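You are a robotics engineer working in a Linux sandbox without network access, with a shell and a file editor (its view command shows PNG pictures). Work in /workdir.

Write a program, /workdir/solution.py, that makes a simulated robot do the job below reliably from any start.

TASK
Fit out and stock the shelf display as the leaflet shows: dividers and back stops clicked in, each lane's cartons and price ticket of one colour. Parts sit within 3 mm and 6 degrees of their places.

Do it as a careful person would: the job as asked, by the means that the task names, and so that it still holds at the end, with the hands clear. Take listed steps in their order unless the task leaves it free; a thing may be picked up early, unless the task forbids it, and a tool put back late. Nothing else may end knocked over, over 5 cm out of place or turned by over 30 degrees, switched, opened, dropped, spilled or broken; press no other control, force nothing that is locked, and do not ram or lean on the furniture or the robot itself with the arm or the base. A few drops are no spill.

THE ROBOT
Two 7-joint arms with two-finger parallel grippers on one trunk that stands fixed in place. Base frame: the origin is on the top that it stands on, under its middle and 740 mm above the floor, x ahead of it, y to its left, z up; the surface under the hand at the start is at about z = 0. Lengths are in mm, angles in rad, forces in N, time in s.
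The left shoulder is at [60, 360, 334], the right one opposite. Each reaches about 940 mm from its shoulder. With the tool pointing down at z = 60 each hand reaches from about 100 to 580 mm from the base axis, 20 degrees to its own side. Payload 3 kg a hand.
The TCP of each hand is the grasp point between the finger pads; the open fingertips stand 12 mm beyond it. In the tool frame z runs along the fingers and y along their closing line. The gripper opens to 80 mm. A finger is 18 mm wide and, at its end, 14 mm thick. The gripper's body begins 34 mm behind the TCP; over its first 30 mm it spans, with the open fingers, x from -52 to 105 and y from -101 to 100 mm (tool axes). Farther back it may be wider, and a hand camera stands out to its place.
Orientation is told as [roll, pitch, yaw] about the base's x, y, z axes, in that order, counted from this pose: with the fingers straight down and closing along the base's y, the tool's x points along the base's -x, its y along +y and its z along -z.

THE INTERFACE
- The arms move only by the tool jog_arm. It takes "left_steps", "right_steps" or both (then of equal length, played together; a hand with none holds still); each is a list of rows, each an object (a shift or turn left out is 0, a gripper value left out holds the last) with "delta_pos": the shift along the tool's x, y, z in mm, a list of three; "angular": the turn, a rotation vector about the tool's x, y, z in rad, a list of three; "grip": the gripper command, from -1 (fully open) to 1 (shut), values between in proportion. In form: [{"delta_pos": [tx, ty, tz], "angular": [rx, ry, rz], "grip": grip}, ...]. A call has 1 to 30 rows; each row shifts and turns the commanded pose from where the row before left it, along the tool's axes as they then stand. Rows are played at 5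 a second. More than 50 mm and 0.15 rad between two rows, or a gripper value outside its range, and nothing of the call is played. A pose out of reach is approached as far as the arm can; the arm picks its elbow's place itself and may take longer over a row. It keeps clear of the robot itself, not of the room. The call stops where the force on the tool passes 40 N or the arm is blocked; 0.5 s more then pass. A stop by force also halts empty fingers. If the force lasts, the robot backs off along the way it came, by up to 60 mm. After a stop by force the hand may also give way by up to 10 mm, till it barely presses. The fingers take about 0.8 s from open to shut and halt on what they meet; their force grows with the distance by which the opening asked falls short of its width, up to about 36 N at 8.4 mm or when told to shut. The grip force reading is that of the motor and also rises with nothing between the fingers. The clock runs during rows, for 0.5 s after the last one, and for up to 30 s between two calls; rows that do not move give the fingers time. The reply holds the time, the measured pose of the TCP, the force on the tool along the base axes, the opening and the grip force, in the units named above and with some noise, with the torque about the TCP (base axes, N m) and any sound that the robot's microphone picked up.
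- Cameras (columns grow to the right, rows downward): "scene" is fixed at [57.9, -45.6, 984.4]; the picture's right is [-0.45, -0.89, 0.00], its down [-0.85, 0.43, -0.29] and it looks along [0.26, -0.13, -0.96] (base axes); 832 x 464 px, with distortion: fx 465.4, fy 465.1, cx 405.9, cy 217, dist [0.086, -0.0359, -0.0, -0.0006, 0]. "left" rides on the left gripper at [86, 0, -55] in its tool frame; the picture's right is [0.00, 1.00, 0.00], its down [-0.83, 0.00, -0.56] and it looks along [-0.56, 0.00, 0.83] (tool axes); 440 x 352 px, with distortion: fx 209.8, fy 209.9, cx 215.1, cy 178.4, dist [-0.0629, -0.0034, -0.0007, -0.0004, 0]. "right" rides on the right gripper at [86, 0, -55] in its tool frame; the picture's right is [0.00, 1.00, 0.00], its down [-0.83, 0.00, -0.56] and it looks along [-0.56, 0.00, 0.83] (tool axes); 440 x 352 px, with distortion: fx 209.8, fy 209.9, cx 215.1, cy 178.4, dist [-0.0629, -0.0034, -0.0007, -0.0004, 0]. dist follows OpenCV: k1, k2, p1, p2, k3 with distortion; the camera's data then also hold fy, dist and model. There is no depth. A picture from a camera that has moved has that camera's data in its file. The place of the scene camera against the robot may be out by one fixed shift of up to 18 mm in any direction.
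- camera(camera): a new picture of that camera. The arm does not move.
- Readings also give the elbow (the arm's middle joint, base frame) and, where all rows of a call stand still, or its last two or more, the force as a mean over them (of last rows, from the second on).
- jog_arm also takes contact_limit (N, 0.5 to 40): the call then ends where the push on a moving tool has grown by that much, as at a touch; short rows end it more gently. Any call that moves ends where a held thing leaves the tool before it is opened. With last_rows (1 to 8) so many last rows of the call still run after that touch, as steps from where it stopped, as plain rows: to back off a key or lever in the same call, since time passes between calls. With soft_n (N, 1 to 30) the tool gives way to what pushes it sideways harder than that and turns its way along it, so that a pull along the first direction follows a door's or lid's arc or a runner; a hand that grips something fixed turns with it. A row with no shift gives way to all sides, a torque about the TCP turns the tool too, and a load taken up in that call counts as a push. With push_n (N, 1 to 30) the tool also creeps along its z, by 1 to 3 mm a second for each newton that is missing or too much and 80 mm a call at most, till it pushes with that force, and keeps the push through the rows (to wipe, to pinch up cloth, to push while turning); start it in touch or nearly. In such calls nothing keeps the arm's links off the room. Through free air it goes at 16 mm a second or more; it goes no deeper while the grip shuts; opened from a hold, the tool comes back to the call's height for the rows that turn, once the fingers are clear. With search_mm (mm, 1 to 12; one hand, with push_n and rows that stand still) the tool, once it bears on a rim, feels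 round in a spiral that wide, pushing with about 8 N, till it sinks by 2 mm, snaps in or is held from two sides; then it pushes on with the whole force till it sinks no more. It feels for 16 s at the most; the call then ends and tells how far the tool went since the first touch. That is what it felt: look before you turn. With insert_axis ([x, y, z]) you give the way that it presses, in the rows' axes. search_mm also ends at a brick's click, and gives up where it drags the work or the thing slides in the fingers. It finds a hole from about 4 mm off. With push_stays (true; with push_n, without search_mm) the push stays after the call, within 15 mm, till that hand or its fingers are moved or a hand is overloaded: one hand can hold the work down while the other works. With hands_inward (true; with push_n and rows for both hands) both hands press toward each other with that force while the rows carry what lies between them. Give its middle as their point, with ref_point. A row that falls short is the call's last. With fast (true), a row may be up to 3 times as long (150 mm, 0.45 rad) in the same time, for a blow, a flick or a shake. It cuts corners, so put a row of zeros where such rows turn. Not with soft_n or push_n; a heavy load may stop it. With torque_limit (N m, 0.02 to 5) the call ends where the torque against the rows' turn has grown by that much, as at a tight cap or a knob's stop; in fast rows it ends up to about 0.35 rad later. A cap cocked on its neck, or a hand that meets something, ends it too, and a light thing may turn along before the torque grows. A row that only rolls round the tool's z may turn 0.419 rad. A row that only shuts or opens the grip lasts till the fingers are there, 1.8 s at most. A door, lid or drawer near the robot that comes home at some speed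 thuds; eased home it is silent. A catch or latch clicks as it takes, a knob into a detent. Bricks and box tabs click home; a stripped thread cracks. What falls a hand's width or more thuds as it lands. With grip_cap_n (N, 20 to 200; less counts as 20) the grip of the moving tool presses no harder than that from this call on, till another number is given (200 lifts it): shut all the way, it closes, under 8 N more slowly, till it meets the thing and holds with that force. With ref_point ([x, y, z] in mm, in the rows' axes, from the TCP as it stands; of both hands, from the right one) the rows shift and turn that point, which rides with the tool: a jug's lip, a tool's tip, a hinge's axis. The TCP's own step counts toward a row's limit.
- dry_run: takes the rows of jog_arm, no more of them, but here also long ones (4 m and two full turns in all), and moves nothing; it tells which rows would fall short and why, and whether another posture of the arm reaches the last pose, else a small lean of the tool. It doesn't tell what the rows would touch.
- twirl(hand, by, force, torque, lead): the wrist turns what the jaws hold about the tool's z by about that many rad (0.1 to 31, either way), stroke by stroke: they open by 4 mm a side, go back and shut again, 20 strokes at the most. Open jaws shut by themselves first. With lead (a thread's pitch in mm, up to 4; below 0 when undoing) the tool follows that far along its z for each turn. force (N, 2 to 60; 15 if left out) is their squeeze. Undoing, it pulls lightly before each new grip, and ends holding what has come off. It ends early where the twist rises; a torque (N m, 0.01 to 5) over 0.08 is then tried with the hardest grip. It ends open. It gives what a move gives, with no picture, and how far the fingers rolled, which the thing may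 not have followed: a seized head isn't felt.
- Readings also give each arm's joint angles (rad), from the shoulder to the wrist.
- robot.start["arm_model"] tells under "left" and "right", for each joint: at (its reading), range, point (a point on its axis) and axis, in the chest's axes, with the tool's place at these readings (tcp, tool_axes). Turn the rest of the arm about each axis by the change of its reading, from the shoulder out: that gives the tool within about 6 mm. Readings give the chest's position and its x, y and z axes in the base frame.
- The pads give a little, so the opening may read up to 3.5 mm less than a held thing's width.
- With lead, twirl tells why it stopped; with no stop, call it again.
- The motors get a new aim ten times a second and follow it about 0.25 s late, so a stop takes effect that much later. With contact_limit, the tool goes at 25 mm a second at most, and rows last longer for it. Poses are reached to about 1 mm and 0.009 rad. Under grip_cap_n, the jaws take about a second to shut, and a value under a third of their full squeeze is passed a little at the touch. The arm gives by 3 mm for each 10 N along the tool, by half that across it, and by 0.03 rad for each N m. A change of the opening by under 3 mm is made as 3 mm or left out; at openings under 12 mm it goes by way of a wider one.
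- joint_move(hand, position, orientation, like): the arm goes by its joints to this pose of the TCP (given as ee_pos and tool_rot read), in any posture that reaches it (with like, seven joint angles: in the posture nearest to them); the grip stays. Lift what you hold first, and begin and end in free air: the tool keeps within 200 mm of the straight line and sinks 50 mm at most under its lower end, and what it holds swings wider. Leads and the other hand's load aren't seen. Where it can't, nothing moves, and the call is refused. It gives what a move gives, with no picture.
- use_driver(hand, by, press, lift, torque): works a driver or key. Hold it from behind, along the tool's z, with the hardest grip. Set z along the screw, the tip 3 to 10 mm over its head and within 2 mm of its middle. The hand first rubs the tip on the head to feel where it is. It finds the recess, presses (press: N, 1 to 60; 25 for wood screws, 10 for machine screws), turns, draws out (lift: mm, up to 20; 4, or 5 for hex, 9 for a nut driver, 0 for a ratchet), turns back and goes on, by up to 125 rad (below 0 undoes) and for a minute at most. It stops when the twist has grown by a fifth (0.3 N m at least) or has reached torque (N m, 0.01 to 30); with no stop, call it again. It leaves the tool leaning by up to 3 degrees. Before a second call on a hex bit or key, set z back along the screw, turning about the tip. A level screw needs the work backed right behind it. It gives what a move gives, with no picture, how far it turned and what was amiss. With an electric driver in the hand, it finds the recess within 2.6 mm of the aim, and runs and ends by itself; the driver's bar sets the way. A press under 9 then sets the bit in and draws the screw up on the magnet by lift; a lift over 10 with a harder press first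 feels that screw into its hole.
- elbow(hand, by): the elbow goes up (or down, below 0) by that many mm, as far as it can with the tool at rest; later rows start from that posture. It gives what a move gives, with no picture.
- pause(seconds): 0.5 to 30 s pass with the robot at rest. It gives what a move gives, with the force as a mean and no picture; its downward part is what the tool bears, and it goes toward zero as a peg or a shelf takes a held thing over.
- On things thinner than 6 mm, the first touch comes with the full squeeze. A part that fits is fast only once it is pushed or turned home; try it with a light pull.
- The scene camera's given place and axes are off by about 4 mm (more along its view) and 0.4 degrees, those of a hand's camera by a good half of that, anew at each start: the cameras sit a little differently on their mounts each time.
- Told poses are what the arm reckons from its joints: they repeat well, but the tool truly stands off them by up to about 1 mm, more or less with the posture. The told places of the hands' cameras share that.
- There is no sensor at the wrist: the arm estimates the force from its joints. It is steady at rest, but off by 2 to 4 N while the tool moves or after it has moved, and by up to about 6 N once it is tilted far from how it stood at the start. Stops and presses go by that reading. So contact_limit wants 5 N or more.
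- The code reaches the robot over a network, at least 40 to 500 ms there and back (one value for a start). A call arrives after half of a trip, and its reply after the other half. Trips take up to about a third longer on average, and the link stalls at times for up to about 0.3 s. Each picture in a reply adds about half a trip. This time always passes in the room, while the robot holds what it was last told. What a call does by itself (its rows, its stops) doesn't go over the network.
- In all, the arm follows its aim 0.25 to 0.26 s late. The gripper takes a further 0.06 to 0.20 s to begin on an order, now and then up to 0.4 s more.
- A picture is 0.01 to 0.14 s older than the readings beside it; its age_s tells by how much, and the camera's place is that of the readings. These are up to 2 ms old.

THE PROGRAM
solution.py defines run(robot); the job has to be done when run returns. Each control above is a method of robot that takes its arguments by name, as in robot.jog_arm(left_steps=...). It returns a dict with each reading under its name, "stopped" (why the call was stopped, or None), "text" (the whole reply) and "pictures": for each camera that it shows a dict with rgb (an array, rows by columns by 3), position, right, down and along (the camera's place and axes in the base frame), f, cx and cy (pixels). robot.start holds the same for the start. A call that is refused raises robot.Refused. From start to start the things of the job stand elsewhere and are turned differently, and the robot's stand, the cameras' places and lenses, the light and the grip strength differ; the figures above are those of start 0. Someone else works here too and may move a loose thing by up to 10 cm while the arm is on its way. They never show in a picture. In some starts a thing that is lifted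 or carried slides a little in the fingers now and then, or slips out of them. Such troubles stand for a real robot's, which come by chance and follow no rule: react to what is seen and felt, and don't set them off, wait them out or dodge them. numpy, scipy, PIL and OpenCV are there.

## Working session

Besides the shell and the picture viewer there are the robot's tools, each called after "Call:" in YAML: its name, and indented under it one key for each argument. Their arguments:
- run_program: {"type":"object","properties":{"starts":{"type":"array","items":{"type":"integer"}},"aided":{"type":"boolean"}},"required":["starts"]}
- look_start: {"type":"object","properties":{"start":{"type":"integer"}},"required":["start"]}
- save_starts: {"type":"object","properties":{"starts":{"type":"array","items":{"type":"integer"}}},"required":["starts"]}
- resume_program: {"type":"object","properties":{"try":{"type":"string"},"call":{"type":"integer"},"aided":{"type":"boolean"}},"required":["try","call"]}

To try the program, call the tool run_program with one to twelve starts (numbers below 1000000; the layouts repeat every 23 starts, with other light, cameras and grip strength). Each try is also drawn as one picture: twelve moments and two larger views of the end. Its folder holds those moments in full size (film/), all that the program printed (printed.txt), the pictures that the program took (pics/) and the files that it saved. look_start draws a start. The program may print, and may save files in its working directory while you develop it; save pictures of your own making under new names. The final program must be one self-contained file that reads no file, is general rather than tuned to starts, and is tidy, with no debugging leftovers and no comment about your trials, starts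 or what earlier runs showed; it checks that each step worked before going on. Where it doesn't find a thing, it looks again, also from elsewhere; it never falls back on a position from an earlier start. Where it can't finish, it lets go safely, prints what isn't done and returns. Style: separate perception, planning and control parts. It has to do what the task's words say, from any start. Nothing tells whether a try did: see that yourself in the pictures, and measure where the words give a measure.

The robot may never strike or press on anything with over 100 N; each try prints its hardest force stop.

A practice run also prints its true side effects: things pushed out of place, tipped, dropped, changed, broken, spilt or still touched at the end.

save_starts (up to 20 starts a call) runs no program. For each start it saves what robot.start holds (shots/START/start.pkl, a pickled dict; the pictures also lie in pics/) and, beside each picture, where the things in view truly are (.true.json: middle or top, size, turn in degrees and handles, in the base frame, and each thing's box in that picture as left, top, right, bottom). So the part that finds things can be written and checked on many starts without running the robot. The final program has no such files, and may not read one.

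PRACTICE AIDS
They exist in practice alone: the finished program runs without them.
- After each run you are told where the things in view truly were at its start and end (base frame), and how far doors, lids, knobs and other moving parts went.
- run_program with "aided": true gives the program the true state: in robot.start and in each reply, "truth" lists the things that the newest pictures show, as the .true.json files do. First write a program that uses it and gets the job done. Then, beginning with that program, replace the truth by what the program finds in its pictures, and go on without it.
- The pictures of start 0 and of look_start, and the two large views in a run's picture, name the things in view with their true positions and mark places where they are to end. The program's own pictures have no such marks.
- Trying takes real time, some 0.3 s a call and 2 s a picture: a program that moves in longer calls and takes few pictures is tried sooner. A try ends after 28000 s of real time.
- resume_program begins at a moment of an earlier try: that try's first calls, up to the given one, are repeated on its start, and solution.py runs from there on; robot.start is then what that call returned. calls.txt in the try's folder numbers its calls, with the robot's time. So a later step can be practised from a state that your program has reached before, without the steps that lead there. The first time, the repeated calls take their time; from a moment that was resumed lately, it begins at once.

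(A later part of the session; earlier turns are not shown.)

View /tmp/v.png

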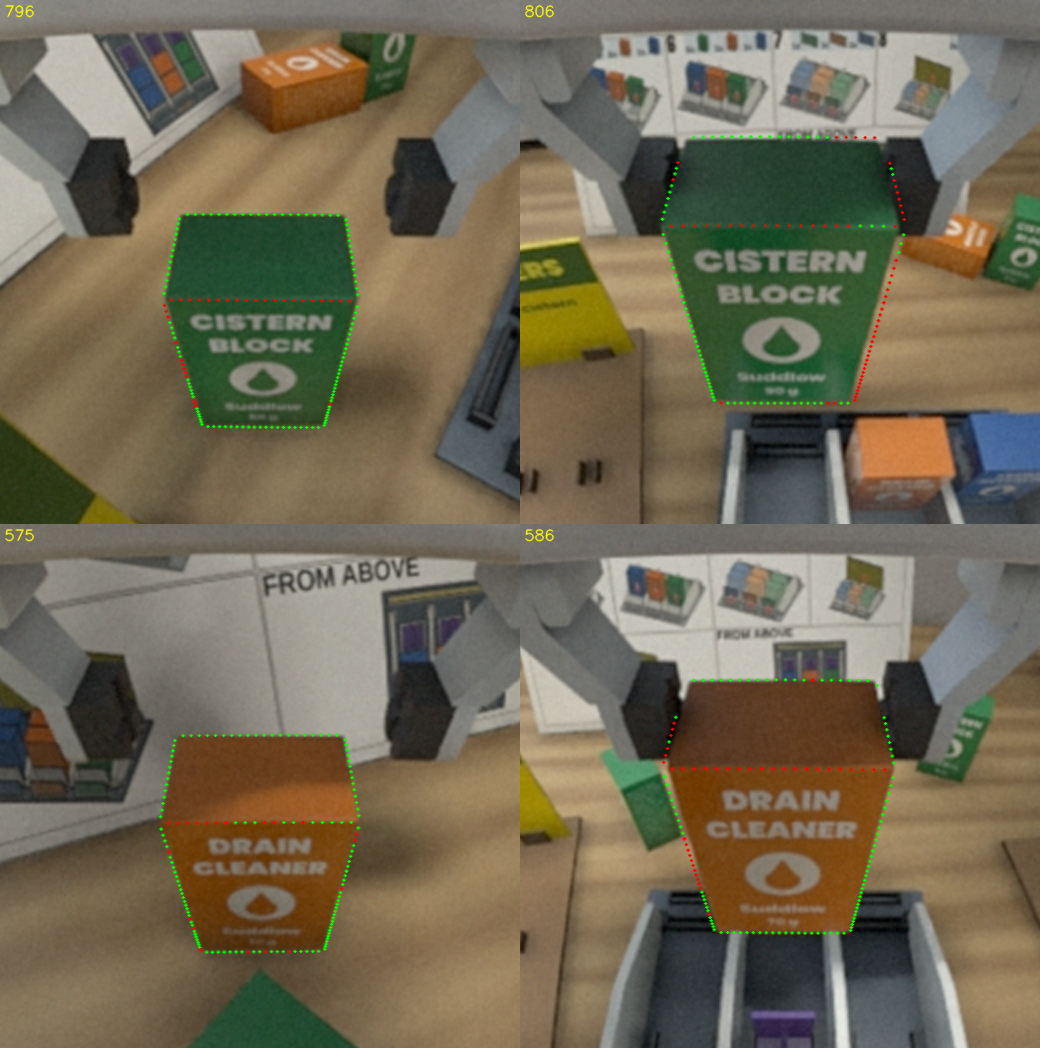

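```bash
cd /workdir; ls; wc -l src/*.py dev/*.py; cat src/a_geometry.py src/b_robot.py
```

```text
__pycache__
dev
pics
runs
shots
solution.py
src
start0
   199 src/a_geometry.py
   138 src/b_robot.py
   313 src/c_edges.py
   180 src/d_models.py
   227 src/e_finding.py
   151 src/e_workplace.py
   100 src/e_zwatch.py
   150 src/f_motion.py
   190 src/g_grasps.py
   227 src/g_routes.py
   126 src/g_tasks.py
    95 src/h_rig.py
   101 src/i_arms.py
   254 src/k_handler.py
   112 src/l_job.py
    29 dev/cam.py
    11 dev/dry.py
     3 dev/embed.py
    22 dev/expA.py
    17 dev/expB.py
    14 dev/expC.py
    26 dev/feas.py
    43 dev/fing.py
    71 dev/geo.py
    30 dev/hook.py
    12 dev/k0.py
    31 dev/kin.py
    73 dev/load.py
    12 dev/map.py
    23 dev/mock.py
    19 dev/p16.py
    66 dev/p17.py
    75 dev/p18.py
    55 dev/p19.py
    14 dev/p20.py
    57 dev/probe2.py
    41 dev/probe_lib.py
    35 dev/survey0.py
    14 dev/survey1.py
    23 dev/t1.py
    16 dev/t2.py
    11 dev/t3.py
    26 dev/tr.py
    65 dev/trace.py
    14 dev/view.py
    23 dev/why.py
  3534 total
import copy
import functools
import heapq
import itertools
from collections import Counter
from dataclasses import dataclass, field

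import cv2
import numpy as np
from scipy.spatial.transform import Rotation

# =============================================================================
# GEOMETRY  (mm, rad; a pose is a 4 x 4 matrix)
# =============================================================================

X, Y, Z = np.eye(3)
TOOL_DOWN = np.diag([-1.0, 1.0, -1.0])


def _plane_turn(angle, i, j):
    angle = np.asarray(angle, float)
    turn = np.zeros(angle.shape + (3, 3))
    turn[..., i, i] = turn[..., j, j] = np.cos(angle)
    turn[..., j, i] = np.sin(angle)
    turn[..., i, j] = -np.sin(angle)
    turn[..., 3 - i - j, 3 - i - j] = 1.0
    return turn


def rot_x(angle):
    return _plane_turn(angle, 1, 2)


def rot_y(angle):
    return _plane_turn(angle, 2, 0)


def rot_z(angle):
    return _plane_turn(angle, 0, 1)


def rot_of(vector):
    return cv2.Rodrigues(np.asarray(vector, float))[0]


def rotvec_of(turn):
    sine = axial(turn)
    angle = np.arctan2(np.linalg.norm(sine), (np.trace(turn) - 1) / 2)
    return unit(sine) * angle if angle < 3 else Rotation.from_matrix(turn).as_rotvec()


def axial(turn):
    """A turn's axis times the sine of its angle."""
    return (turn[..., (2, 0, 1), (1, 2, 0)] - turn[..., (1, 2, 0), (2, 0, 1)]) / 2


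def pose(place=(0, 0, 0), turn=None):
    out = np.eye(4)
    out[:3, 3] = place
    if turn is not None:
        out[:3, :3] = turn
    return out


def flat_pose(x, y, yaw, z=0.0):
    return pose((x, y, z), rot_z(yaw))


def inverse(a):
    return pose(-a[:3, :3].T @ a[:3, 3], a[:3, :3].T)


def shifted(a, shift):
    return pose(a[:3, 3] + shift, a[:3, :3])


def apply(a, points):
    return np.asarray(points, float) @ a[:3, :3].T + a[:3, 3]


def yaw_of(a):
    return np.arctan2(a[1, 0], a[0, 0])


def is_upright(a):
    return a[2, 2] > 0.9


def wrap(angle):
    return (angle + np.pi) % (2 * np.pi) - np.pi


def unit(vector):
    vector = np.asarray(vector, float)
    return vector / np.maximum(np.linalg.norm(vector, axis=-1, keepdims=True), 1e-12)


def apart(a, b):
    """Distance and angle between two poses."""
    return np.linalg.norm(a[:3, 3] - b[:3, 3]), np.linalg.norm(rotvec_of(a[:3, :3].T @ b[:3, :3]))


def between(a, b, share):
    turn = a[:3, :3] @ rot_of(share * rotvec_of(a[:3, :3].T @ b[:3, :3]))
    return pose(a[:3, 3] + share * (b[:3, 3] - a[:3, 3]), turn)


def spaced(poses, step):
    """The poses along a chain of straight lines, at most `step` mm and 0.1 rad apart."""
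    chain = [poses[0]]
    for goal in poses[1:]:
        distance, angle = apart(chain[-1], goal)
        count = max(1, int(np.ceil(max(distance / step, angle / 0.1))))
        chain += [between(chain[-1], goal, (k + 1) / count) for k in range(count)]
    return chain


def grid_of(*values):
    """All combinations of the values, one to a row."""
    return np.stack(np.meshgrid(*values, indexing="ij"), -1).reshape(-1, len(values))


CORNER_SIGNS = np.array(list(itertools.product((-1.0, 1.0), repeat=3)))


class Boxes:
    """A set of oriented boxes."""

    def __init__(self, middle=(), half=(), axes=None):
        self.middle = np.array(middle, float).reshape(-1, 3)
        self.half = np.array(half, float).reshape(-1, 3)
        self.axes = np.tile(np.eye(3), (len(self.middle), 1, 1)) if axes is None else np.array(axes, float)

    @staticmethod
    def spanning(*spans):
        """Boxes along the axes, each given as (x0, x1, y0, y1, z0, z1)."""
        spans = np.array(spans, float).reshape(-1, 3, 2)
        return Boxes(spans.mean(2), np.abs(spans[:, :, 1] - spans[:, :, 0]) / 2)

    @staticmethod
    def joined(sets):
        sets = [Boxes()] + list(sets)
        return Boxes(*(np.concatenate([getattr(s, key) for s in sets]) for key in ("middle", "half", "axes")))

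    def __len__(self):
        return len(self.middle)

    def __add__(self, other):
        return Boxes.joined([self, other])

    def __getitem__(self, which):
        return Boxes(self.middle[which], self.half[which], self.axes[which].reshape(-1, 3, 3))

    def at(self, where):
        return Boxes(apply(where, self.middle), self.half, where[:3, :3] @ self.axes)

    def grown(self, by):
        return Boxes(self.middle, self.half + by, self.axes)

    def corners(self):
        return (self.middle[:, None] + np.einsum("kij,kcj->kci", self.axes, self.half[:, None] * CORNER_SIGNS))

    def distance(self, points):
        """Signed distance of each point from each box: shape (..., boxes)."""
        points = np.asarray(points, np.float32)
        flat, offsets = points.reshape(-1, 3), np.einsum("ki,kij->jk", self.middle, self.axes).astype(np.float32)
        x, y, z = (np.abs(flat @ self.axes[:, :, k].T.astype(np.float32) - offsets[k]) - self.half[:, k].astype(np.float32)
                   for k in range(3))
        outside = np.sqrt(np.maximum(x, 0) ** 2 + np.maximum(y, 0) ** 2 + np.maximum(z, 0) ** 2)
        return (outside + np.minimum(np.maximum(np.maximum(x, y), z), 0)).reshape(points.shape[:-1] + (len(self),))

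    def gap(self, other):
        """Least gap between two sets along their separating axes; below 0 where they overlap."""
        if not len(self) or not len(other):
            return np.inf
        reach = other.distance(self.middle) - np.linalg.norm(self.half, axis=1)[:, None]
        i, j = np.nonzero(reach < 30.0)
        if not len(i):
            return reach.min()
        a, b = self.axes[i].transpose(0, 2, 1), other.axes[j].transpose(0, 2, 1)
        axes = np.concatenate([a, b, np.cross(a[:, :, None], b[:, None]).reshape(-1, 9, 3)], 1)
        length = np.linalg.norm(axes, axis=-1)
        axes = axes / np.maximum(length, 1e-6)[..., None]
        gaps = np.abs(axes @ (self.middle[i] - other.middle[j])[..., None])[..., 0]
        gaps -= (np.abs(axes @ self.axes[i]) * self.half[i][:, None]).sum(-1)
        gaps -= (np.abs(axes @ other.axes[j]) * other.half[j][:, None]).sum(-1)
        return min(np.where(length > 1e-3, gaps, -np.inf).max(1).min(), 30.0)

    def blocks(self, eye, points, slack=0.5):
        """Which of the points are hidden from the eye by a box."""
        if not len(self) or not len(points):
            return np.zeros(len(points), bool)
        start = np.einsum("ki,kij->kj", eye - self.middle, self.axes)
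        ray = np.einsum("ni,kij->nkj", points - eye, self.axes)
        ray = np.where(np.abs(ray) < 1e-9, 1e-9, ray)
        half = np.maximum(self.half - slack, 0.05)
        t0, t1 = (-half - start) / ray, (half - start) / ray
        enter, leave = np.minimum(t0, t1).max(-1), np.maximum(t0, t1).min(-1)
        return ((enter < leave) & (enter < 1) & (leave > 0)).any(1)


# =============================================================================
# THE ROBOT'S BODY: kinematics and shape
# =============================================================================

HANDS = ("left", "right")
SHOULDER = {"left": np.array([60.0, 360.0, 334.0]), "right": np.array([60.0, -360.0, 334.0])}
JOINT_SIGN = {"left": np.array([-1.0, 1, -1, 1, -1, 1, -1]), "right": np.ones(7)}
MIRROR = {"left": np.array([1.0, -1, 1]), "right": np.ones(3)}
JOINT_LOW = np.array([-2.862, -1.728, -2.862, 0.105, -2.862, -0.576, -3.648])
JOINT_HIGH = np.array([2.862, 1.728, 2.862, 3.037, 2.862, 2.7, 2.077])
UPPER_ARM = np.array([82.5, 0.0, 316.0])
FOREARM = np.array([-82.5, 0.0, 384.0])
WRIST_TO_TCP = np.array([-88.0, 0.0, 207.0])
FULL_OPENING = 80.0
FINGER_REACH = 12.0

# Spheres (x, y, z, radius) that wrap the right arm's links, in the frames of link_frames().
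LINK_SPHERES = [
    [(0, 0, -300, 76), (0, 0, -240, 66), (-70, 30, -290, 72), (-70, -30, -290, 72)],
    [(0, -74, 0, 58), (0, -30, -10, 60), (0, -30, -65, 58), (0, -8, -120, 58), (0, 0, -170, 58)],
    [(0, 74, 0, 58), (0, 30, 10, 60), (0, 30, 65, 58), (0, 8, 120, 58), (0, 0, 170, 58)],
    [(0, 0, 216, 58), (20, 10, 260, 58), (82, 60, 316, 54), (70, 20, 305, 56)],
    [(0, -20, 0, 56), (0, -60, 0, 54), (-45, -25, 35, 58), (-82, 0, 75, 58), (-82, 0, 120, 58)],
    [(0, 0, -220, 58), (0, 45, -180, 52), (0, 78, -135, 42), (0, 88, -95, 42), (0, 85, -50, 45), (0, 78, 0, 54)],
    [(0, 0, 0, 56), (-45, 0, 0, 54), (-88, 0, -42, 52), (-88, 0, 0, 50), (-88, 0, 40, 50)],
    [(0, 0, -130, 50), (0, 68, -125, 36), (0, -68, -125, 36)]
    + [(0, y, z, 38) for y in (-72, -24, 24, 72) for z in (-90, -60)]
    + [(55, 0, -95, 25), (86, 0, -62, 26), (0, 40, -12, 26), (0, -40, -12, 26)],
]
SPHERE_LINK = np.concatenate([[link] * len(spheres) for link, spheres in enumerate(LINK_SPHERES)])
SPHERES = np.concatenate(LINK_SPHERES).astype(float)
HAND_LINK = 7
TRUNK = (Boxes.spanning((-70, 80, -45, 45, 0, 110))
         + Boxes.spanning((-30, 30, -25, 25, 0, 1200)).at(pose((0, 0, 100), rot_y(-0.22))))

# The robot keeps its hands out of a drum round each arm's foot.
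FOOT_ROOM = Boxes.joined(Boxes.spanning((-103, 103, -20, 20, 0, 150)).at(flat_pose(*SHOULDER[hand][:2], k * np.pi / 8))
                         for hand in HANDS for k in range(8))

PALM = Boxes.spanning((-23, 23, -103, 103, -50, -34), (-31, 31, -103, 103, -112, -50), (-53, -30, -19, 19, -81, -43),
                      (74, 108, -14, 14, -81, -48), (28, 80, -8, 8, -100, -68), (-48, 48, -92, 92, -160, -112))


def finger_boxes(opening):
    inner = opening / 2
    return Boxes.spanning(*[(-half, half, side * (inner + near), side * (inner + far), *span) for side in (-1, 1)
                            for half, near, far, span in ((9, 0, 14, (-3, 12)), (9.5, 6, 18, (-9, -3)),
                                                          (10, 10, 24, (-16, -9)), (11, 4, 28, (-34, -16)))])


def hand_boxes(opening):
    return PALM + finger_boxes(opening)


def link_frames(hand, joints):
    """(origin, axes) of the foot and the seven links, for one posture or an array of them."""
    q = np.asarray(joints, float) * JOINT_SIGN[hand]
    shoulder = np.broadcast_to(SHOULDER[hand], q.shape[:-1] + (3,))
    r1 = rot_z(q[..., 0])
    r2 = r1 @ rot_y(q[..., 1])
    r3 = r2 @ rot_z(q[..., 2])
    r4 = r3 @ rot_y(q[..., 3])
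    r5 = r4 @ rot_z(q[..., 4])
    r6 = r5 @ rot_y(q[..., 5])
    elbow = shoulder + r3 @ UPPER_ARM
    wrist = elbow + r4 @ FOREARM
    return [(shoulder, rot_z(0 * q[..., 0])), (shoulder, r1), (shoulder, r2), (shoulder, r3), (elbow, r4),
            (wrist, r5), (wrist, r6), (wrist + r6 @ WRIST_TO_TCP, r6 @ rot_z(q[..., 6]))]


def tool_pose(hand, joints):
    return pose(*link_frames(hand, joints)[HAND_LINK])


def sphere_places(hand, joints, load=None):
    """Middles of the arm's spheres, followed by those of the load (given in the tool's frame)."""
    frames = link_frames(hand, joints)
    local = [SPHERES[SPHERE_LINK == link, :3] * MIRROR[hand] for link in range(len(frames))]
    if load is not None:
        local[HAND_LINK] = np.vstack([local[HAND_LINK], load[:, :3]])
    return np.concatenate([origin[..., None, :] + points @ np.swapaxes(axes, -1, -2)
                           for (origin, axes), points in zip(frames, local)], -2)


def postures(hand, tool, count=72, margin=0.06):
    """All postures that reach the tool pose, sampled along the last joint."""
    sign = JOINT_SIGN[hand]
    q7 = np.linspace(JOINT_LOW[6] + margin + 1e-6, JOINT_HIGH[6] - margin - 1e-6, count) * sign[6]
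    r6 = tool[:3, :3] @ rot_z(-q7)
    wrist = tool[:3, 3] - SHOULDER[hand] - r6 @ WRIST_TO_TCP
    upper, fore = np.linalg.norm(UPPER_ARM), np.linalg.norm(FOREARM)
    cosine = ((wrist ** 2).sum(1) - upper ** 2 - fore ** 2) / (2 * upper * fore)
    q4 = np.arccos(np.clip(cosine, -1, 1)) + np.arcsin(UPPER_ARM[0] / upper) - np.arcsin(FOREARM[0] / fore)
    from_forearm = -(FOREARM + rot_y(-q4) @ UPPER_ARM)
    from_wrist = -np.einsum("nji,nj->ni", r6, wrist)
    ratio = from_forearm[:, 2] / np.hypot(from_wrist[:, 0], from_wrist[:, 2])
    possible = (cosine < 0.985) & (np.abs(ratio) < 1)
    found = []
    for wrist_side in (1, -1):
        q6 = wrap(wrist_side * np.arccos(np.clip(ratio, -1, 1)) - np.arctan2(from_wrist[:, 0], from_wrist[:, 2]))
        turned = np.einsum("nij,nj->ni", rot_y(q6), from_wrist)
        q5 = wrap(np.arctan2(from_forearm[:, 1], from_forearm[:, 0]) - np.arctan2(turned[:, 1], turned[:, 0]))
        r3 = r6 @ rot_y(-q6) @ rot_z(-q5) @ rot_y(-q4)
        for side in (1, -1):
            q1 = np.arctan2(side * r3[:, 1, 2], side * r3[:, 0, 2])
            q2 = side * np.arccos(np.clip(r3[:, 2, 2], -1, 1))
            q3 = np.arctan2(side * r3[:, 2, 1], -side * r3[:, 2, 0])
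            q = np.stack([q1, q2, q3, q4, q5, q6, q7], 1) * sign
            found.append(q[possible & (limit_margin(q) >= margin)])
    return np.vstack(found)


def limit_margin(joints):
    return np.minimum(joints - JOINT_LOW, JOINT_HIGH - joints).min(-1)


def jacobian(hand, frames):
    """Tool shift (in units of 300 mm) and turn for each joint's turn: shape (..., 6, 7)."""
    levers = np.stack([frames[HAND_LINK][0] - origin for origin, _ in frames[1:]], -1) / 300.0
    axes = np.stack([axes[..., :, 1 if k % 2 else 2] for k, (_, axes) in enumerate(frames[1:])], -1) * JOINT_SIGN[hand]
    return np.concatenate([np.cross(axes, levers, axis=-2), axes], -2)


def follow(hand, joints, tool, rounds=6):
    """The postures that reach a nearby tool pose with the least change, and whether they do."""
    joints = np.array(joints, float)
    for _ in range(rounds + 1):
        frames = link_frames(hand, joints)
        place, axes = frames[HAND_LINK]
        error = np.concatenate([(tool[:3, 3] - place) / 300.0, axial(tool[:3, :3] @ np.swapaxes(axes, -1, -2))], -1)
        if np.abs(error).max() < 1e-3:
            break
        jac = jacobian(hand, frames)
        square = jac @ np.swapaxes(jac, -1, -2) + 1e-4 * np.eye(6)
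        joints += np.clip((np.swapaxes(jac, -1, -2) @ np.linalg.solve(square, error[..., None]))[..., 0], -0.4, 0.4)
    return joints, np.abs(error).max(-1) < 3e-3
```

```bash
cd /workdir; cat src/c_edges.py src/d_models.py
```

```text
# =============================================================================
# PERCEPTION: pictures, and fitting edge models to them
# =============================================================================

# Cues say how the inside of an edge differs from its outside, as weights on log R, G, B.
CUE = {"dark": (-0.33, -0.34, -0.33), "light": (0.33, 0.34, 0.33), "grey": (-1.0, 0.0, 1.0), "white": (-0.3, 0.3, 0.9),
       "purple": (0.5, -1.5, 1.0), "blue": (-1.0, 0.0, 1.0), "green": (-1.0, 1.4, -0.4),
       "orange": (1.5, -1.0, -0.5), "yellow": (0.2, 0.8, -1.0)}
PROFILE_STEP = 0.5
PALM_SLOPE = 0.71  # in a hand's picture the palm begins this many focal lengths below the centre


class Edges:
    """Points on a model's edges, with the normals of the two faces that meet there.

    An edge is looked for where it is the model's outline; a crease also where it borders a face that looks up."""

    FIELDS = ("point", "along", "first", "second", "cue", "crease")

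    def __init__(self, point, along, first, second, cue, crease):
        self.point, self.along, self.first, self.second = point, along, first, second
        self.cue, self.crease = cue, crease

    @staticmethod
    def line(a, b, first, second, cue, step=2.5, crease=False, inset=1.0):
        a, b = np.array(a, float), np.array(b, float)
        length = np.linalg.norm(b - a)
        count = max(1, int(round(length / step)))
        share = (inset + (np.arange(count) + 0.5) / count * (length - 2 * inset)) / length
        same = [np.tile(np.asarray(v, float), (count, 1)) for v in (unit(b - a), unit(first), unit(second), CUE[cue])]
        return Edges(a + share[:, None] * (b - a), *same, np.full(count, crease))

    @staticmethod
    def prism(profile, half_width, cue, step=2.5):
        """A counter-clockwise (y, z) profile drawn out along x."""
        profile = np.array(profile, float)
        sides = np.roll(profile, -1, 0) - profile
        normals = unit(np.stack([0 * sides[:, 0], sides[:, 1], -sides[:, 0]], 1))
        lines = []
        for k, (corner, side, normal) in enumerate(zip(profile, sides, normals)):
            found = [([x, *corner], [x, *(corner + side)], normal, x * X) for x in (-half_width, half_width)]
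            if normals[k - 1] @ normal < 0.9 and np.cross(normals[k - 1], normal)[0] > 0:
                found.append(([-half_width, *corner], [half_width, *corner], normal, normals[k - 1]))
            lines += [Edges.line(*entry, cue, step, crease=True) for entry in found]
        return Edges.joined(lines)

    @staticmethod
    def joined(sets):
        sets = list(sets)
        return Edges(*(np.concatenate([getattr(s, key) for s in sets]) for key in Edges.FIELDS))

    def __len__(self):
        return len(self.point)

    def __add__(self, other):
        return Edges.joined([self, other])

    def __getitem__(self, which):
        return Edges(*(getattr(self, key)[which] for key in Edges.FIELDS))

    def at(self, where):
        turn = where[:3, :3].T
        return Edges(apply(where, self.point), self.along @ turn, self.first @ turn, self.second @ turn,
                     self.cue, self.crease)


def ramp(value, low, high):
    return np.clip((value - low) / (high - low), 0, 1)


# How well a pixel fits each colour: u = log(R/G), v = log(B/G), light is measured against the bench's.
WOOD = np.array([0.19, -0.30])
COLOURS = {
    "wood": lambda u, v, light: ramp(np.hypot(u - WOOD[0], v - WOOD[1]), 0.2, 0.12),
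    "blue": lambda u, v, light: ramp(v + 0.3 * u, 0.08, 0.22) * ramp(u + 0.25 * v, 0.14, 0.04),
    "purple": lambda u, v, light: ramp(v + u, 0.25, 0.45) * ramp(u, -0.02, 0.08) * ramp(v, 0.05, 0.2),
    "green": lambda u, v, light: ramp(u, 0.1, -0.12) * ramp(v, -0.1, -0.22) * ramp(v + u, -0.85, -0.7) ** (u > -0.2),
    "yellow": lambda u, v, light: ramp(v, -0.65, -0.95) * ramp(u, -0.2, -0.05) * ramp(u, 0.36, 0.26),
    "orange": lambda u, v, light: ramp(u, 0.28, 0.39) * ramp(v, -0.28, -0.4),
    "grey": lambda u, v, light: ramp(np.hypot(u + 0.06, v - 0.06), 0.3, 0.2),
    "white": lambda u, v, light: ramp(np.hypot(u, v), 0.22, 0.12) * ramp(light, 0.6, 0.95),
}


class View:
    """A hand camera's picture, with the camera's pose and how the robot stood."""

    def __init__(self, picture, hand=None, opening=FULL_OPENING, joints=None):
        self.rgb = np.ascontiguousarray(picture["rgb"])
        self.smooth = cv2.GaussianBlur(self.rgb.astype(np.float32), (0, 0), 0.6)
        left, _, right = np.linalg.svd(np.array([picture["right"], picture["down"], picture["along"]], float).T)
        self.camera = pose(picture["position"], left @ right)
        self.focal = np.array([picture["f"], picture.get("fy", picture["f"])], float)
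        self.centre = np.array([picture["cx"], picture["cy"]], float)
        self.lens = np.array(picture.get("dist", np.zeros(5)), float)
        self.hand, self.opening, self.joints, self.tool = hand, opening, joints, None
        self.depth = np.full(self.rgb.shape[:2], np.inf, np.float32)
        self._tints, self._shares = None, {}

    @property
    def eye(self):
        return self.camera[:3, 3]

    def pixels(self, points):
        """Where points appear; those behind the camera or far outside its field land outside the picture."""
        local = (np.asarray(points, float) - self.eye) @ self.camera[:3, :3]
        flat = local[..., :2] / np.maximum(local[..., 2:], 1.0)
        x, y = flat[..., 0], flat[..., 1]
        r2 = np.minimum(x * x + y * y, 2.2)
        k1, k2, p1, p2, k3 = self.lens
        tangential = np.stack([2 * p1 * x * y + p2 * (r2 + 2 * x * x), p1 * (r2 + 2 * y * y) + 2 * p2 * x * y], -1)
        radial = 1 + k1 * r2 + k2 * r2 ** 2 + k3 * r2 ** 3
        return (flat * radial[..., None] + tangential * (r2 < 2.2)[..., None]) * self.focal + self.centre

    def at_height(self, pixels, z):
        """The points at height z that the pixels show."""
        pixels = np.asarray(pixels, float)
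        flat = cv2.undistortPointsIter(((pixels - self.centre) / self.focal).reshape(-1, 1, 2), np.eye(3), self.lens,
                                       None, None, (cv2.TERM_CRITERIA_COUNT, 20, 0)).reshape(pixels.shape)
        rays = np.concatenate([flat, np.ones(flat.shape[:-1] + (1,))], -1) @ self.camera[:3, :3].T
        return self.eye + rays * (z - self.eye[2]) / np.minimum(rays[..., 2:], -1e-3)

    def paint(self, image, outline, value=1.0, origin=(0, 0)):
        """Fills the convex hull of some points in an image whose first pixel is the picture's `origin`."""
        corners = np.clip(self.pixels(outline) - origin, -3000, 3000)
        hull = cv2.convexHull(np.round(corners * 8).astype(np.int32))
        cv2.fillConvexPoly(image, hull, float(value), cv2.LINE_8, 3)

    def mount_at(self, mount):
        """Sets the camera on its tool, and notes how far it sees before the robot is in its way."""
        self.camera = self.tool @ mount
        shapes = list(finger_boxes(self.opening).grown(0.7).at(self.tool).corners())
        circle = rot_z(np.arange(12) * np.pi / 6)[:, :, 0]
        for hand in HANDS:
            beyond = SPHERE_LINK < (HAND_LINK - 1 if hand == self.hand else HAND_LINK + 1)
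            for middle, radius in zip(sphere_places(hand, self.joints[hand])[beyond], SPHERES[beyond, 3]):
                across = np.linalg.svd((middle - self.eye)[None])[2][[1, 2, 0]]
                shapes.append(middle + 1.1 * radius * circle @ across)
        self.depth[:] = np.inf
        for distance, shape in sorted(((np.linalg.norm(s.mean(0) - self.eye), s) for s in shapes), key=lambda e: -e[0]):
            if ((shape - self.eye) @ self.camera[:3, 2]).min() > 5:
                self.paint(self.depth, shape, distance)
        self.depth[int(self.centre[1] + PALM_SLOPE * self.focal[1]):] = 0

    def without(self, boxes):
        """The same view with these boxes blanked out."""
        blanked = copy.copy(self)
        blanked.depth = self.depth.copy()
        for outline in boxes.corners():
            if ((outline - self.eye) @ self.camera[:3, 2]).min() > 5:
                self.paint(blanked.depth, outline, 0.0)
        return blanked

    def shows(self, points, others=None, border=3):
        """Which points lie in the picture, hidden neither by the robot nor by the other boxes."""
        pixels = self.pixels(points)
        seen = ((pixels > border) & (pixels < np.array(self.rgb.shape[1::-1]) - 1 - border)).all(-1)
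        seen &= (points - self.eye) @ self.camera[:3, 2] > 15
        column, row = np.round(pixels[seen]).astype(int).T
        seen[seen] = np.linalg.norm(points[seen] - self.eye, axis=-1) < self.depth[row, column]
        if others is not None:
            seen[seen] = ~others.blocks(self.eye, points[seen])
        return seen

    def share(self, colour):
        """For each pixel how well it fits a colour, once the picture is balanced on the bench's wood."""
        if self._tints is None:
            log = np.log(self.smooth + 6)
            tint, light = log[..., ::2] - log[..., 1:2], self.smooth[..., 1]
            some, wood = tint[::3, ::3], WOOD
            for _ in range(3):
                near = np.linalg.norm(some - wood, axis=-1) < 0.15
                wood = (some[near].sum(0) + 300 * WOOD) / (near.sum() + 300)
            tint = tint + (WOOD - wood).astype(np.float32)
            self._tints = tint[..., 0], tint[..., 1], light / np.median(np.append(light[::3, ::3][near], 90))
        if colour not in self._shares:
            self._shares[colour] = COLOURS[colour](*self._tints).astype(np.float32)
        return self._shares[colour]

    def share_at(self, colour, points):
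        return sampled(self.share(colour), self.pixels(points))


def sampled(image, pixels, how=cv2.INTER_LINEAR):
    grid = np.asarray(pixels, np.float32).reshape(-1, pixels.shape[-2], 2)
    found = cv2.remap(image, grid[..., 0], grid[..., 1], how, borderMode=cv2.BORDER_REPLICATE)
    return np.maximum(found, 0).reshape(pixels.shape[:-1] + image.shape[2:])


class Traces:
    """How strongly a picture shows an edge across each visible point of a model, at each offset in pixels."""

    def __init__(self, view, edges, others=None, reach=6.0):
        to_eye = unit(view.eye - edges.point)
        facing = np.stack([(edges.first * to_eye).sum(1), (edges.second * to_eye).sum(1)], 1)
        outline = (facing.max(1) > 0.03) & (facing.min(1) < 0)
        upward = np.stack([edges.first[:, 2], edges.second[:, 2]], 1)
        crease = edges.crease & (facing.min(1) >= 0) & (upward.max(1) > 0.45)
        self.index = np.nonzero(outline | crease)[0]
        self.index = self.index[view.shows(edges.point[self.index], others)]
        edges, crease = edges[self.index], crease[self.index]
        first_shown = np.where(crease, upward[self.index].argmax(1), facing[self.index].argmax(1))[:, None] == 0
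        self.view, self.point = view, edges.point
        self.offsets = np.arange(-reach, reach + 1e-6, PROFILE_STEP)
        self.pixel = view.pixels(edges.point)
        along = unit(view.pixels(edges.point + 0.3 * edges.along) - self.pixel)
        self.across = along[:, ::-1] * [1, -1]
        if not len(edges):
            self.strength = self.slope = np.zeros((0, len(self.offsets)))
            return
        shown = np.where(first_shown, edges.first, edges.second)
        other = np.where(first_shown, edges.second, edges.first)
        inward = unit(shown * (shown * other).sum(1, keepdims=True) - other)
        side = ((view.pixels(edges.point + 0.3 * inward) - self.pixel) * self.across).sum(1)
        self.across *= np.where(side > 0, -1.0, 1.0)[:, None]

        wide = np.arange(-reach - 1.5, reach + 1.5 + 1e-6, PROFILE_STEP)
        line = self.pixel[:, None] + wide[None, :, None] * self.across[:, None]
        profile = sum(sampled(view.smooth, line + k * along[:, None], cv2.INTER_CUBIC) for k in (-1.2, 0, 1.2)) / 3
        self.slope = np.linalg.norm(profile[:, 4:-2] - profile[:, 2:-4], axis=-1)
        contrast = self.slope / (np.linalg.norm(profile[:, 3:-3], axis=-1) + 40)
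        log = np.log(profile + 12)
        agrees = ((log[:, :-6] - log[:, 6:]) * edges.cue[:, None]).sum(-1)
        same_hue = crease & (np.abs(edges.cue.sum(1)) < 0.1)
        gate = np.clip(agrees / 0.14, 0.5 * same_hue[:, None], 1)
        self.strength = gate * contrast ** 2 / (contrast ** 2 + 0.05 ** 2)

    def __len__(self):
        return len(self.index)

    def nearest(self, spread):
        """Offset and strength of the best edge near each point."""
        slope, rows = self.slope, np.arange(len(self))
        peak = np.zeros(slope.shape, bool)
        peak[:, 1:-1] = (slope[:, 1:-1] >= slope[:, :-2]) & (slope[:, 1:-1] > slope[:, 2:])
        merit = peak * self.strength * np.sqrt(slope) * np.exp(-0.5 * (self.offsets / spread) ** 2)
        k = np.clip(merit.argmax(1), 1, slope.shape[1] - 2)
        low, middle, high = slope[rows, k - 1], slope[rows, k], slope[rows, k + 1]
        nudge = np.clip(0.5 * (low - high) / np.minimum(low - 2 * middle + high, -1e-6), -0.5, 0.5)
        return self.offsets[k] + nudge * PROFILE_STEP, self.strength[rows, k] * peak[rows, k]

    def merit(self, offsets):
        """The summed strength for each row of offsets."""
        blurred = cv2.GaussianBlur(self.strength, (7, 1), 1.5) if len(self) else self.strength
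        column = np.clip(np.round((offsets - self.offsets[0]) / PROFILE_STEP).astype(int) + 1, 0, len(self.offsets) + 1)
        return np.pad(blurred, ((0, 0), (1, 1)))[np.arange(len(self)), column].sum(-1)

    def matched(self, tolerance=1.0):
        offset, strength = self.nearest(tolerance)
        return strength * np.exp(-0.5 * (offset / tolerance) ** 2)

    def sensitivity(self, pivot):
        """Pixels across the edge for each mm of shift and each rad of turn about the pivot: shape (points, 6)."""
        shift = np.stack([((self.view.pixels(self.point + 0.1 * axis) - self.pixel) * self.across).sum(1) / 0.1
                          for axis in np.eye(3)], 1)
        return np.hstack([shift, np.cross(self.point - pivot, shift)])


def robust_weights(offset, strength, spread):
    return strength / (1 + (offset / (0.6 * spread)) ** 2) ** 2


def moved(where, change, pivot=None):
    """The pose after a shift and a turn (six numbers, base axes) about a pivot."""
    pivot = where[:3, 3] if pivot is None else pivot
    return pose(pivot + change[:3]) @ pose(turn=rot_of(change[3:])) @ pose(-pivot) @ where


FLAT_MOVES = np.eye(6)[[0, 1, 5]]
LEVEL_MOVES = np.eye(6)[[0, 1, 5, 2]]
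ALL_MOVES = np.eye(6)[[0, 1, 5, 2, 3, 4]]


@dataclass
class Fit:
    """A fitted pose, the share of the model's edges that the pictures bear out, and how many were in view."""
    pose: np.ndarray
    match: float
    seen: int


def fit(edges, body, guess, views, doubt, moves=FLAT_MOVES, others=Boxes(), pivot=None):
    """Moves a model till its edges lie on the pictures'; `doubt` is how far the guess may be off along each move."""
    doubt, amount = np.array(doubt, float), np.zeros(len(moves))
    pivot = apply(guess, edges.point.mean(0)) if pivot is None else pivot
    views = [view for view in views if view.shows(apply(guess, edges.point[::7])).any()]

    def traced(reach):
        where = moved(guess, amount @ moves, pivot)
        placed, blocking = edges.at(where), others + body.at(where)
        for view in views:
            traces = Traces(view, placed, blocking, reach(view))
            yield traces, traces.sensitivity(pivot + (amount @ moves)[:3]) @ moves.T

    if not views:
        return Fit(guess, 0.0, 0)
    found = list(traced(lambda view: np.ceil(3 + 1.5 * doubt[0] * view.focal[0] / np.linalg.norm(pivot - view.eye))))
    slopes = np.vstack([slope for _, slope in found] + [np.zeros(len(moves))])
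    steps = np.clip(np.ceil(doubt * np.percentile(np.abs(slopes), 80, axis=0) / 1.5), 1, 9).astype(int)
    trials = grid_of(*[np.linspace(-1, 1, 2 * n + 1) if k < 3 else [0.0] for k, n in enumerate(steps)])
    merit = sum(traces.merit((trials * doubt) @ slope.T) for traces, slope in found)
    amount = trials[(merit * (1 - 0.06 * (trials ** 2).sum(1))).argmax()] * doubt
    for spread in (2.5, 1.8, 1.2, 1.0):
        square, pull = np.diag(4 / doubt ** 2), -4 * amount / doubt ** 2
        for traces, slope in traced(lambda view: 5):
            offset, strength = traces.nearest(spread)
            weight = robust_weights(offset, strength, spread)
            square, pull = square + slope.T @ (slope * weight[:, None]), pull + slope.T @ (weight * offset)
        amount += np.linalg.solve(square, pull)
    matched = np.concatenate([traces.matched() for traces, _ in traced(lambda view: 3)])
    return Fit(moved(guess, amount @ moves, pivot), matched.sum() / max(len(matched), 10), len(matched))


# =============================================================================
# THE KIT: shapes of its parts, each upright on its origin with its front toward -y
# =============================================================================

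PLATE = 7.0  # thickness of the base's plate
BOARD = 8.0  # thickness of the boards that the parts come on
CLIP_HEIGHT = 8.0
PITCH = 66.0
LANES = PITCH * np.array([-1, 0, 1])
DIVIDER_PLACES = PITCH * np.array([-1.5, -0.5, 0.5, 1.5])
HEADER_ROW, STOP_ROW, CARTON_ROWS, FENCE_ROW, TICKET_ROW = 86.0, 34.0, (-2.5, -39.5), -64.0, -88.0
LANE_COLOURS = ("blue", "orange", "green")
HALF_TURN = pose(turn=rot_z(np.pi))


def base_model():
    """The base's edges and boxes: a plate with walled sockets, which narrow from their mouths to the parts' size."""
    lines, spans = [], [(-113, 113, -98, 98, 0, PLATE)]
    floor, mouth, outer = 0.45, 1.5, 3.5

    def wall(a, b, outward, height, corners=(0, 0), free=True):
        a, b, outward = np.array([*a, PLATE]), np.array([*b, PLATE]), np.array([*outward, 0.0])
        for facing, low, high in ((-outward, floor, mouth), (outward, outer, outer))[:1 + free]:
            for shift, cue in ((low * outward, "dark"), (high * outward + height * Z, "light")):
                lines.append(Edges.line(a + shift, b + shift, facing, -Z, cue))
        along = outer * unit(b - a)
        spans.append(np.column_stack([a - corners[0] * along + mouth * outward,
                                      b + corners[1] * along + outer * outward + height * Z]).ravel())

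    def slot(x, y, kind, free_ends=True):
        length, width = kind.size[:2] / 2
        for side in (-1, 1):
            wall((x - length, y + side * width), (x + length, y + side * width), (0, side), kind.rim)
            wall((x + side * length, y - width), (x + side * length, y + width), (side, 0), kind.rim, (1, 1), free_ends)

    def seat(x, closed, open_end, kind, free_sides=True):
        width, back = kind.size[0] / 2, np.sign(closed - open_end)
        wall((x - width, closed), (x + width, closed), (0, back), kind.rim)
        for side in (-1, 1):
            inner = x + side * width
            wall((inner, closed), (inner, open_end), (side, 0), kind.rim, (1, 0), free_sides or abs(inner) > 100)

    for x in DIVIDER_PLACES:
        seat(x, 70, 58, DIVIDER)
        seat(x, -70, -58, DIVIDER, False)
    for x in LANES:
        seat(x, STOP_ROW + 17, STOP_ROW - 17, STOP)
        slot(x, FENCE_ROW, FENCE, False)
        slot(x, TICKET_ROW, TICKET)
    slot(0, HEADER_ROW, HEADER)
    for side in (-1, 1):
        lines.append(Edges.line((-113, side * 98, PLATE - 0.5), (113, side * 98, PLATE - 0.5), Z, side * Y, "grey", 4))
        lines.append(Edges.line((side * 113, -98, PLATE - 0.5), (side * 113, 98, PLATE - 0.5), Z, side * X, "grey", 4))
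    return Edges.joined(lines), Boxes.spanning(*spans)


def pad_edges(opening):
    """The outline of the dark finger pads, in the tool's frame."""
    lines = []
    for side in (-1, 1):
        corners = [(x, 0.3 + side * (opening / 2 + y), z) for x, y, z in
                   ((-9.0, 2, -5.4), (-9.0, 8.36, -5.4), (8.6, 9.44, -4.5), (8.6, 9.27, 9.5), (8.6, 1.5, 9.5))]
        faces = ((-Z, -X), (-Z, side * Y), (X, side * Y), (X, Z))
        lines += [Edges.line(a, b, *pair, "dark", step=1.5) for a, b, pair in zip(corners, corners[1:], faces)]
    return Edges.joined(lines)


def leaflet_model():
    """The outline of the leaning A3 sheet and of its view from above, and the room that its stand takes."""
    lines = []
    for (left, right, low, high), cue in (((-210, 210, 0, 297), "grey"), (LEAFLET_PLAN, "dark")):
        corners = [(left, high, 0), (left, low, 0), (right, low, 0), (right, high, 0)]
        for a, b, side in zip(corners, corners[1:], (-X, -Y, X)):
            lines.append(Edges.line(a, b, Z, side, cue, crease=True, step=6))
    boxes = Boxes.spanning((-212, 212, 0, 300, -12, 2)).at(LEAFLET_SHEET)
    boxes += Boxes.spanning(*[(-212, 212, 10 + 0.577 * high, 215, 0, high) for high in (70, 140, 210)])
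    return Edges.joined(lines).at(LEAFLET_SHEET), boxes


class Kind:
    """A kind of part. `outline` gives its edges for a colour, and `sides` the turns that lay it on its other faces."""

    def __init__(self, name, size, rim, colours, boxes=None, outline=None, sides=(), reversible=True, clicks=False):
        self.name, self.size, self.rim, self.colours, self.clicks = name, np.array(size, float), rim, colours, clicks
        self.middle = self.size[2] / 2 * Z
        self.boxes = boxes or Boxes(self.middle, self.size / 2)
        self.edges = {colour: (outline or self._block)(colour) for colour in colours}
        self.likenesses = [np.eye(4), HALF_TURN] if reversible else [np.eye(4)]
        self.rests = [np.eye(4)]
        for turn in sides:
            lying = pose(-turn @ self.middle, turn)
            self.rests.append(shifted(lying, -self.boxes.at(lying).corners()[..., 2].min() * Z))

    def rest_of(self, where):
        """The rest that is most like a pose, but for a turn about the vertical and for the part's symmetries."""
        rests = [rest @ like for rest in self.rests for like in self.likenesses]
        return max(rests, key=lambda rest: rest[2, :3] @ where[2, :3])

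    def _block(self, colour):
        x, y, z = self.size / (2, 2, 1)
        return Edges.prism([(-y, 0), (y, 0), (y, z), (-y, z)], x, colour, 2.5 if x < 50 else 5)


def stop_outline(colour):
    return (Edges.prism([(-17, 0), (17, 0), (17, 6), (-13, 6), (-13, 58), (-17, 58)], 18, colour, 2.0)
            + Edges.prism([(-13, 6), (13, 6), (-13, 37.5)], 1.7, colour, 3.0))


QUARTER = np.pi / 2
DIVIDER = Kind("divider", (7, 140, 50), 10, ("white",),
               Boxes.spanning((-3.5, 3.5, 0, 70, 0, 50), (-3.5, 3.5, -70, 0, 0, 27))
               + Boxes.spanning((-3.5, 3.5, 0, 73.7, -22, 0)).at(pose((0, -70, 27), rot_x(np.arctan2(23, 70)))),
               lambda colour: Edges.prism([(-70, 0), (70, 0), (70, 50), (0, 50), (-70, 27)], 3.5, colour, 3),
               (rot_y(QUARTER), rot_y(-QUARTER)), reversible=False, clicks=True)
STOP = Kind("back stop", (36, 34, 58), 6, ("purple",),
            Boxes.spanning((-18, 18, -17, -13, 0, 58), (-18, 18, -13, 17, 0, 6), (-2, 2, -13, 4, 6, 17),
                           (-2, 2, -13, -6, 17, 29)),
            stop_outline, (rot_x(QUARTER), rot_y(QUARTER), rot_y(-QUARTER), rot_x(-np.pi + np.arctan2(52, 30))),
            reversible=False, clicks=True)
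FENCE = Kind("fence", (44, 3, 38), 10, ("white",), sides=(rot_x(QUARTER),))
CARTON = Kind("carton", (50, 34, 80), 0, LANE_COLOURS, sides=(rot_x(QUARTER), rot_y(QUARTER)))
TICKET = Kind("ticket", (48, 3, 30), 7, LANE_COLOURS, sides=(rot_x(QUARTER),))
HEADER = Kind("header", (200, 4, 125), 21, ("yellow",), sides=(rot_x(QUARTER),))

# Pairs of socket walls by which the base can be gripped, each with its pose on the base.
HANDLES = [(kind, flat_pose(x, y, yaw, PLATE)) for kind, y, yaw in (
    (Kind("header's slot", (18, 11, 21), 0, ("dark",)), HEADER_ROW, 0),
    (Kind("stop's seat", (18, 43, 6), 0, ("dark",)), STOP_ROW - 7, QUARTER),
    (Kind("front slots", (18, 34, 7), 0, ("dark",)), (FENCE_ROW + TICKET_ROW) / 2, 0)) for x in LANES]


@dataclass
class Holder:
    """A board with clips, and the parts that stand in them as (kind, x, y)."""
    board: tuple
    stands: list
    clips: list

    def boxes(self):
        return Boxes.spanning((*self.board, 0, BOARD), *[(*clip, BOARD, BOARD + CLIP_HEIGHT) for clip in self.clips])

    def poses(self):
        return [(kind, pose((x, y, BOARD))) for kind, x, y in self.stands]


RACK = Holder((-103, 103, -80, 166), [(DIVIDER, x, 0) for x in (-69, -23, 23, 69)] + [(HEADER, 0, 155)],
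              [(x - 7, x + 7, y - 8, y + 8) for x in (-69, -23, 23, 69) for y in (-52, 52)]
              + [(x - 10, x + 10, 149, 161) for x in (-74, 74)])
TRAY = Holder((-113, 113, -70, 93), [(kind, x, y) for kind, y in ((FENCE, 0), (TICKET, -48)) for x in (-75, 0, 75)],
              [(x - 13, x + 13, y - 5, y + 5) for x in (-75, 0, 75) for y in (0, -48)])
TRAY_STOPS = [pose((x, 66, BOARD)) for x in (-75, 0, 75)]
LEAFLET_SHEET = pose(turn=rot_x(np.pi / 3))
LEAFLET_PLAN = (61.5, 140.5, 13, 81.5)
BASE_EDGES, BASE_BOXES = base_model()
LEAFLET_EDGES, LEAFLET_BOXES = leaflet_model()
BASE_BULK = Boxes.spanning((-113, 113, -98, 98, 0, PLATE + 10), (-105, 105, 80, 92, 0, PLATE + 21))


@dataclass(eq=False)
class Seat:
    """A part's place in the base's frame; `lane` counts from the left, for parts that go by colour."""
    kind: Kind
    pose: np.ndarray
    lane: int = None

    def colour(self, lanes):
        return self.kind.colours[0] if self.lane is None else lanes[self.lane]


def lane_seats(kind, y):
    return [Seat(kind, pose((LANES[lane], y, PLATE)), lane if len(kind.colours) > 1 else None) for lane in (1, 0, 2)]


# The leaflet's steps. Within a step the middle lane comes first, which leaves the most room for the fingers.
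STEPS = [[Seat(DIVIDER, pose((x, 0, PLATE))) for x in DIVIDER_PLACES],
         lane_seats(STOP, STOP_ROW), lane_seats(FENCE, FENCE_ROW), *[lane_seats(CARTON, y) for y in CARTON_ROWS],
         lane_seats(TICKET, TICKET_ROW), [Seat(HEADER, pose((0, HEADER_ROW, PLATE)))]]
SEATS = [seat for step in STEPS for seat in step]
```

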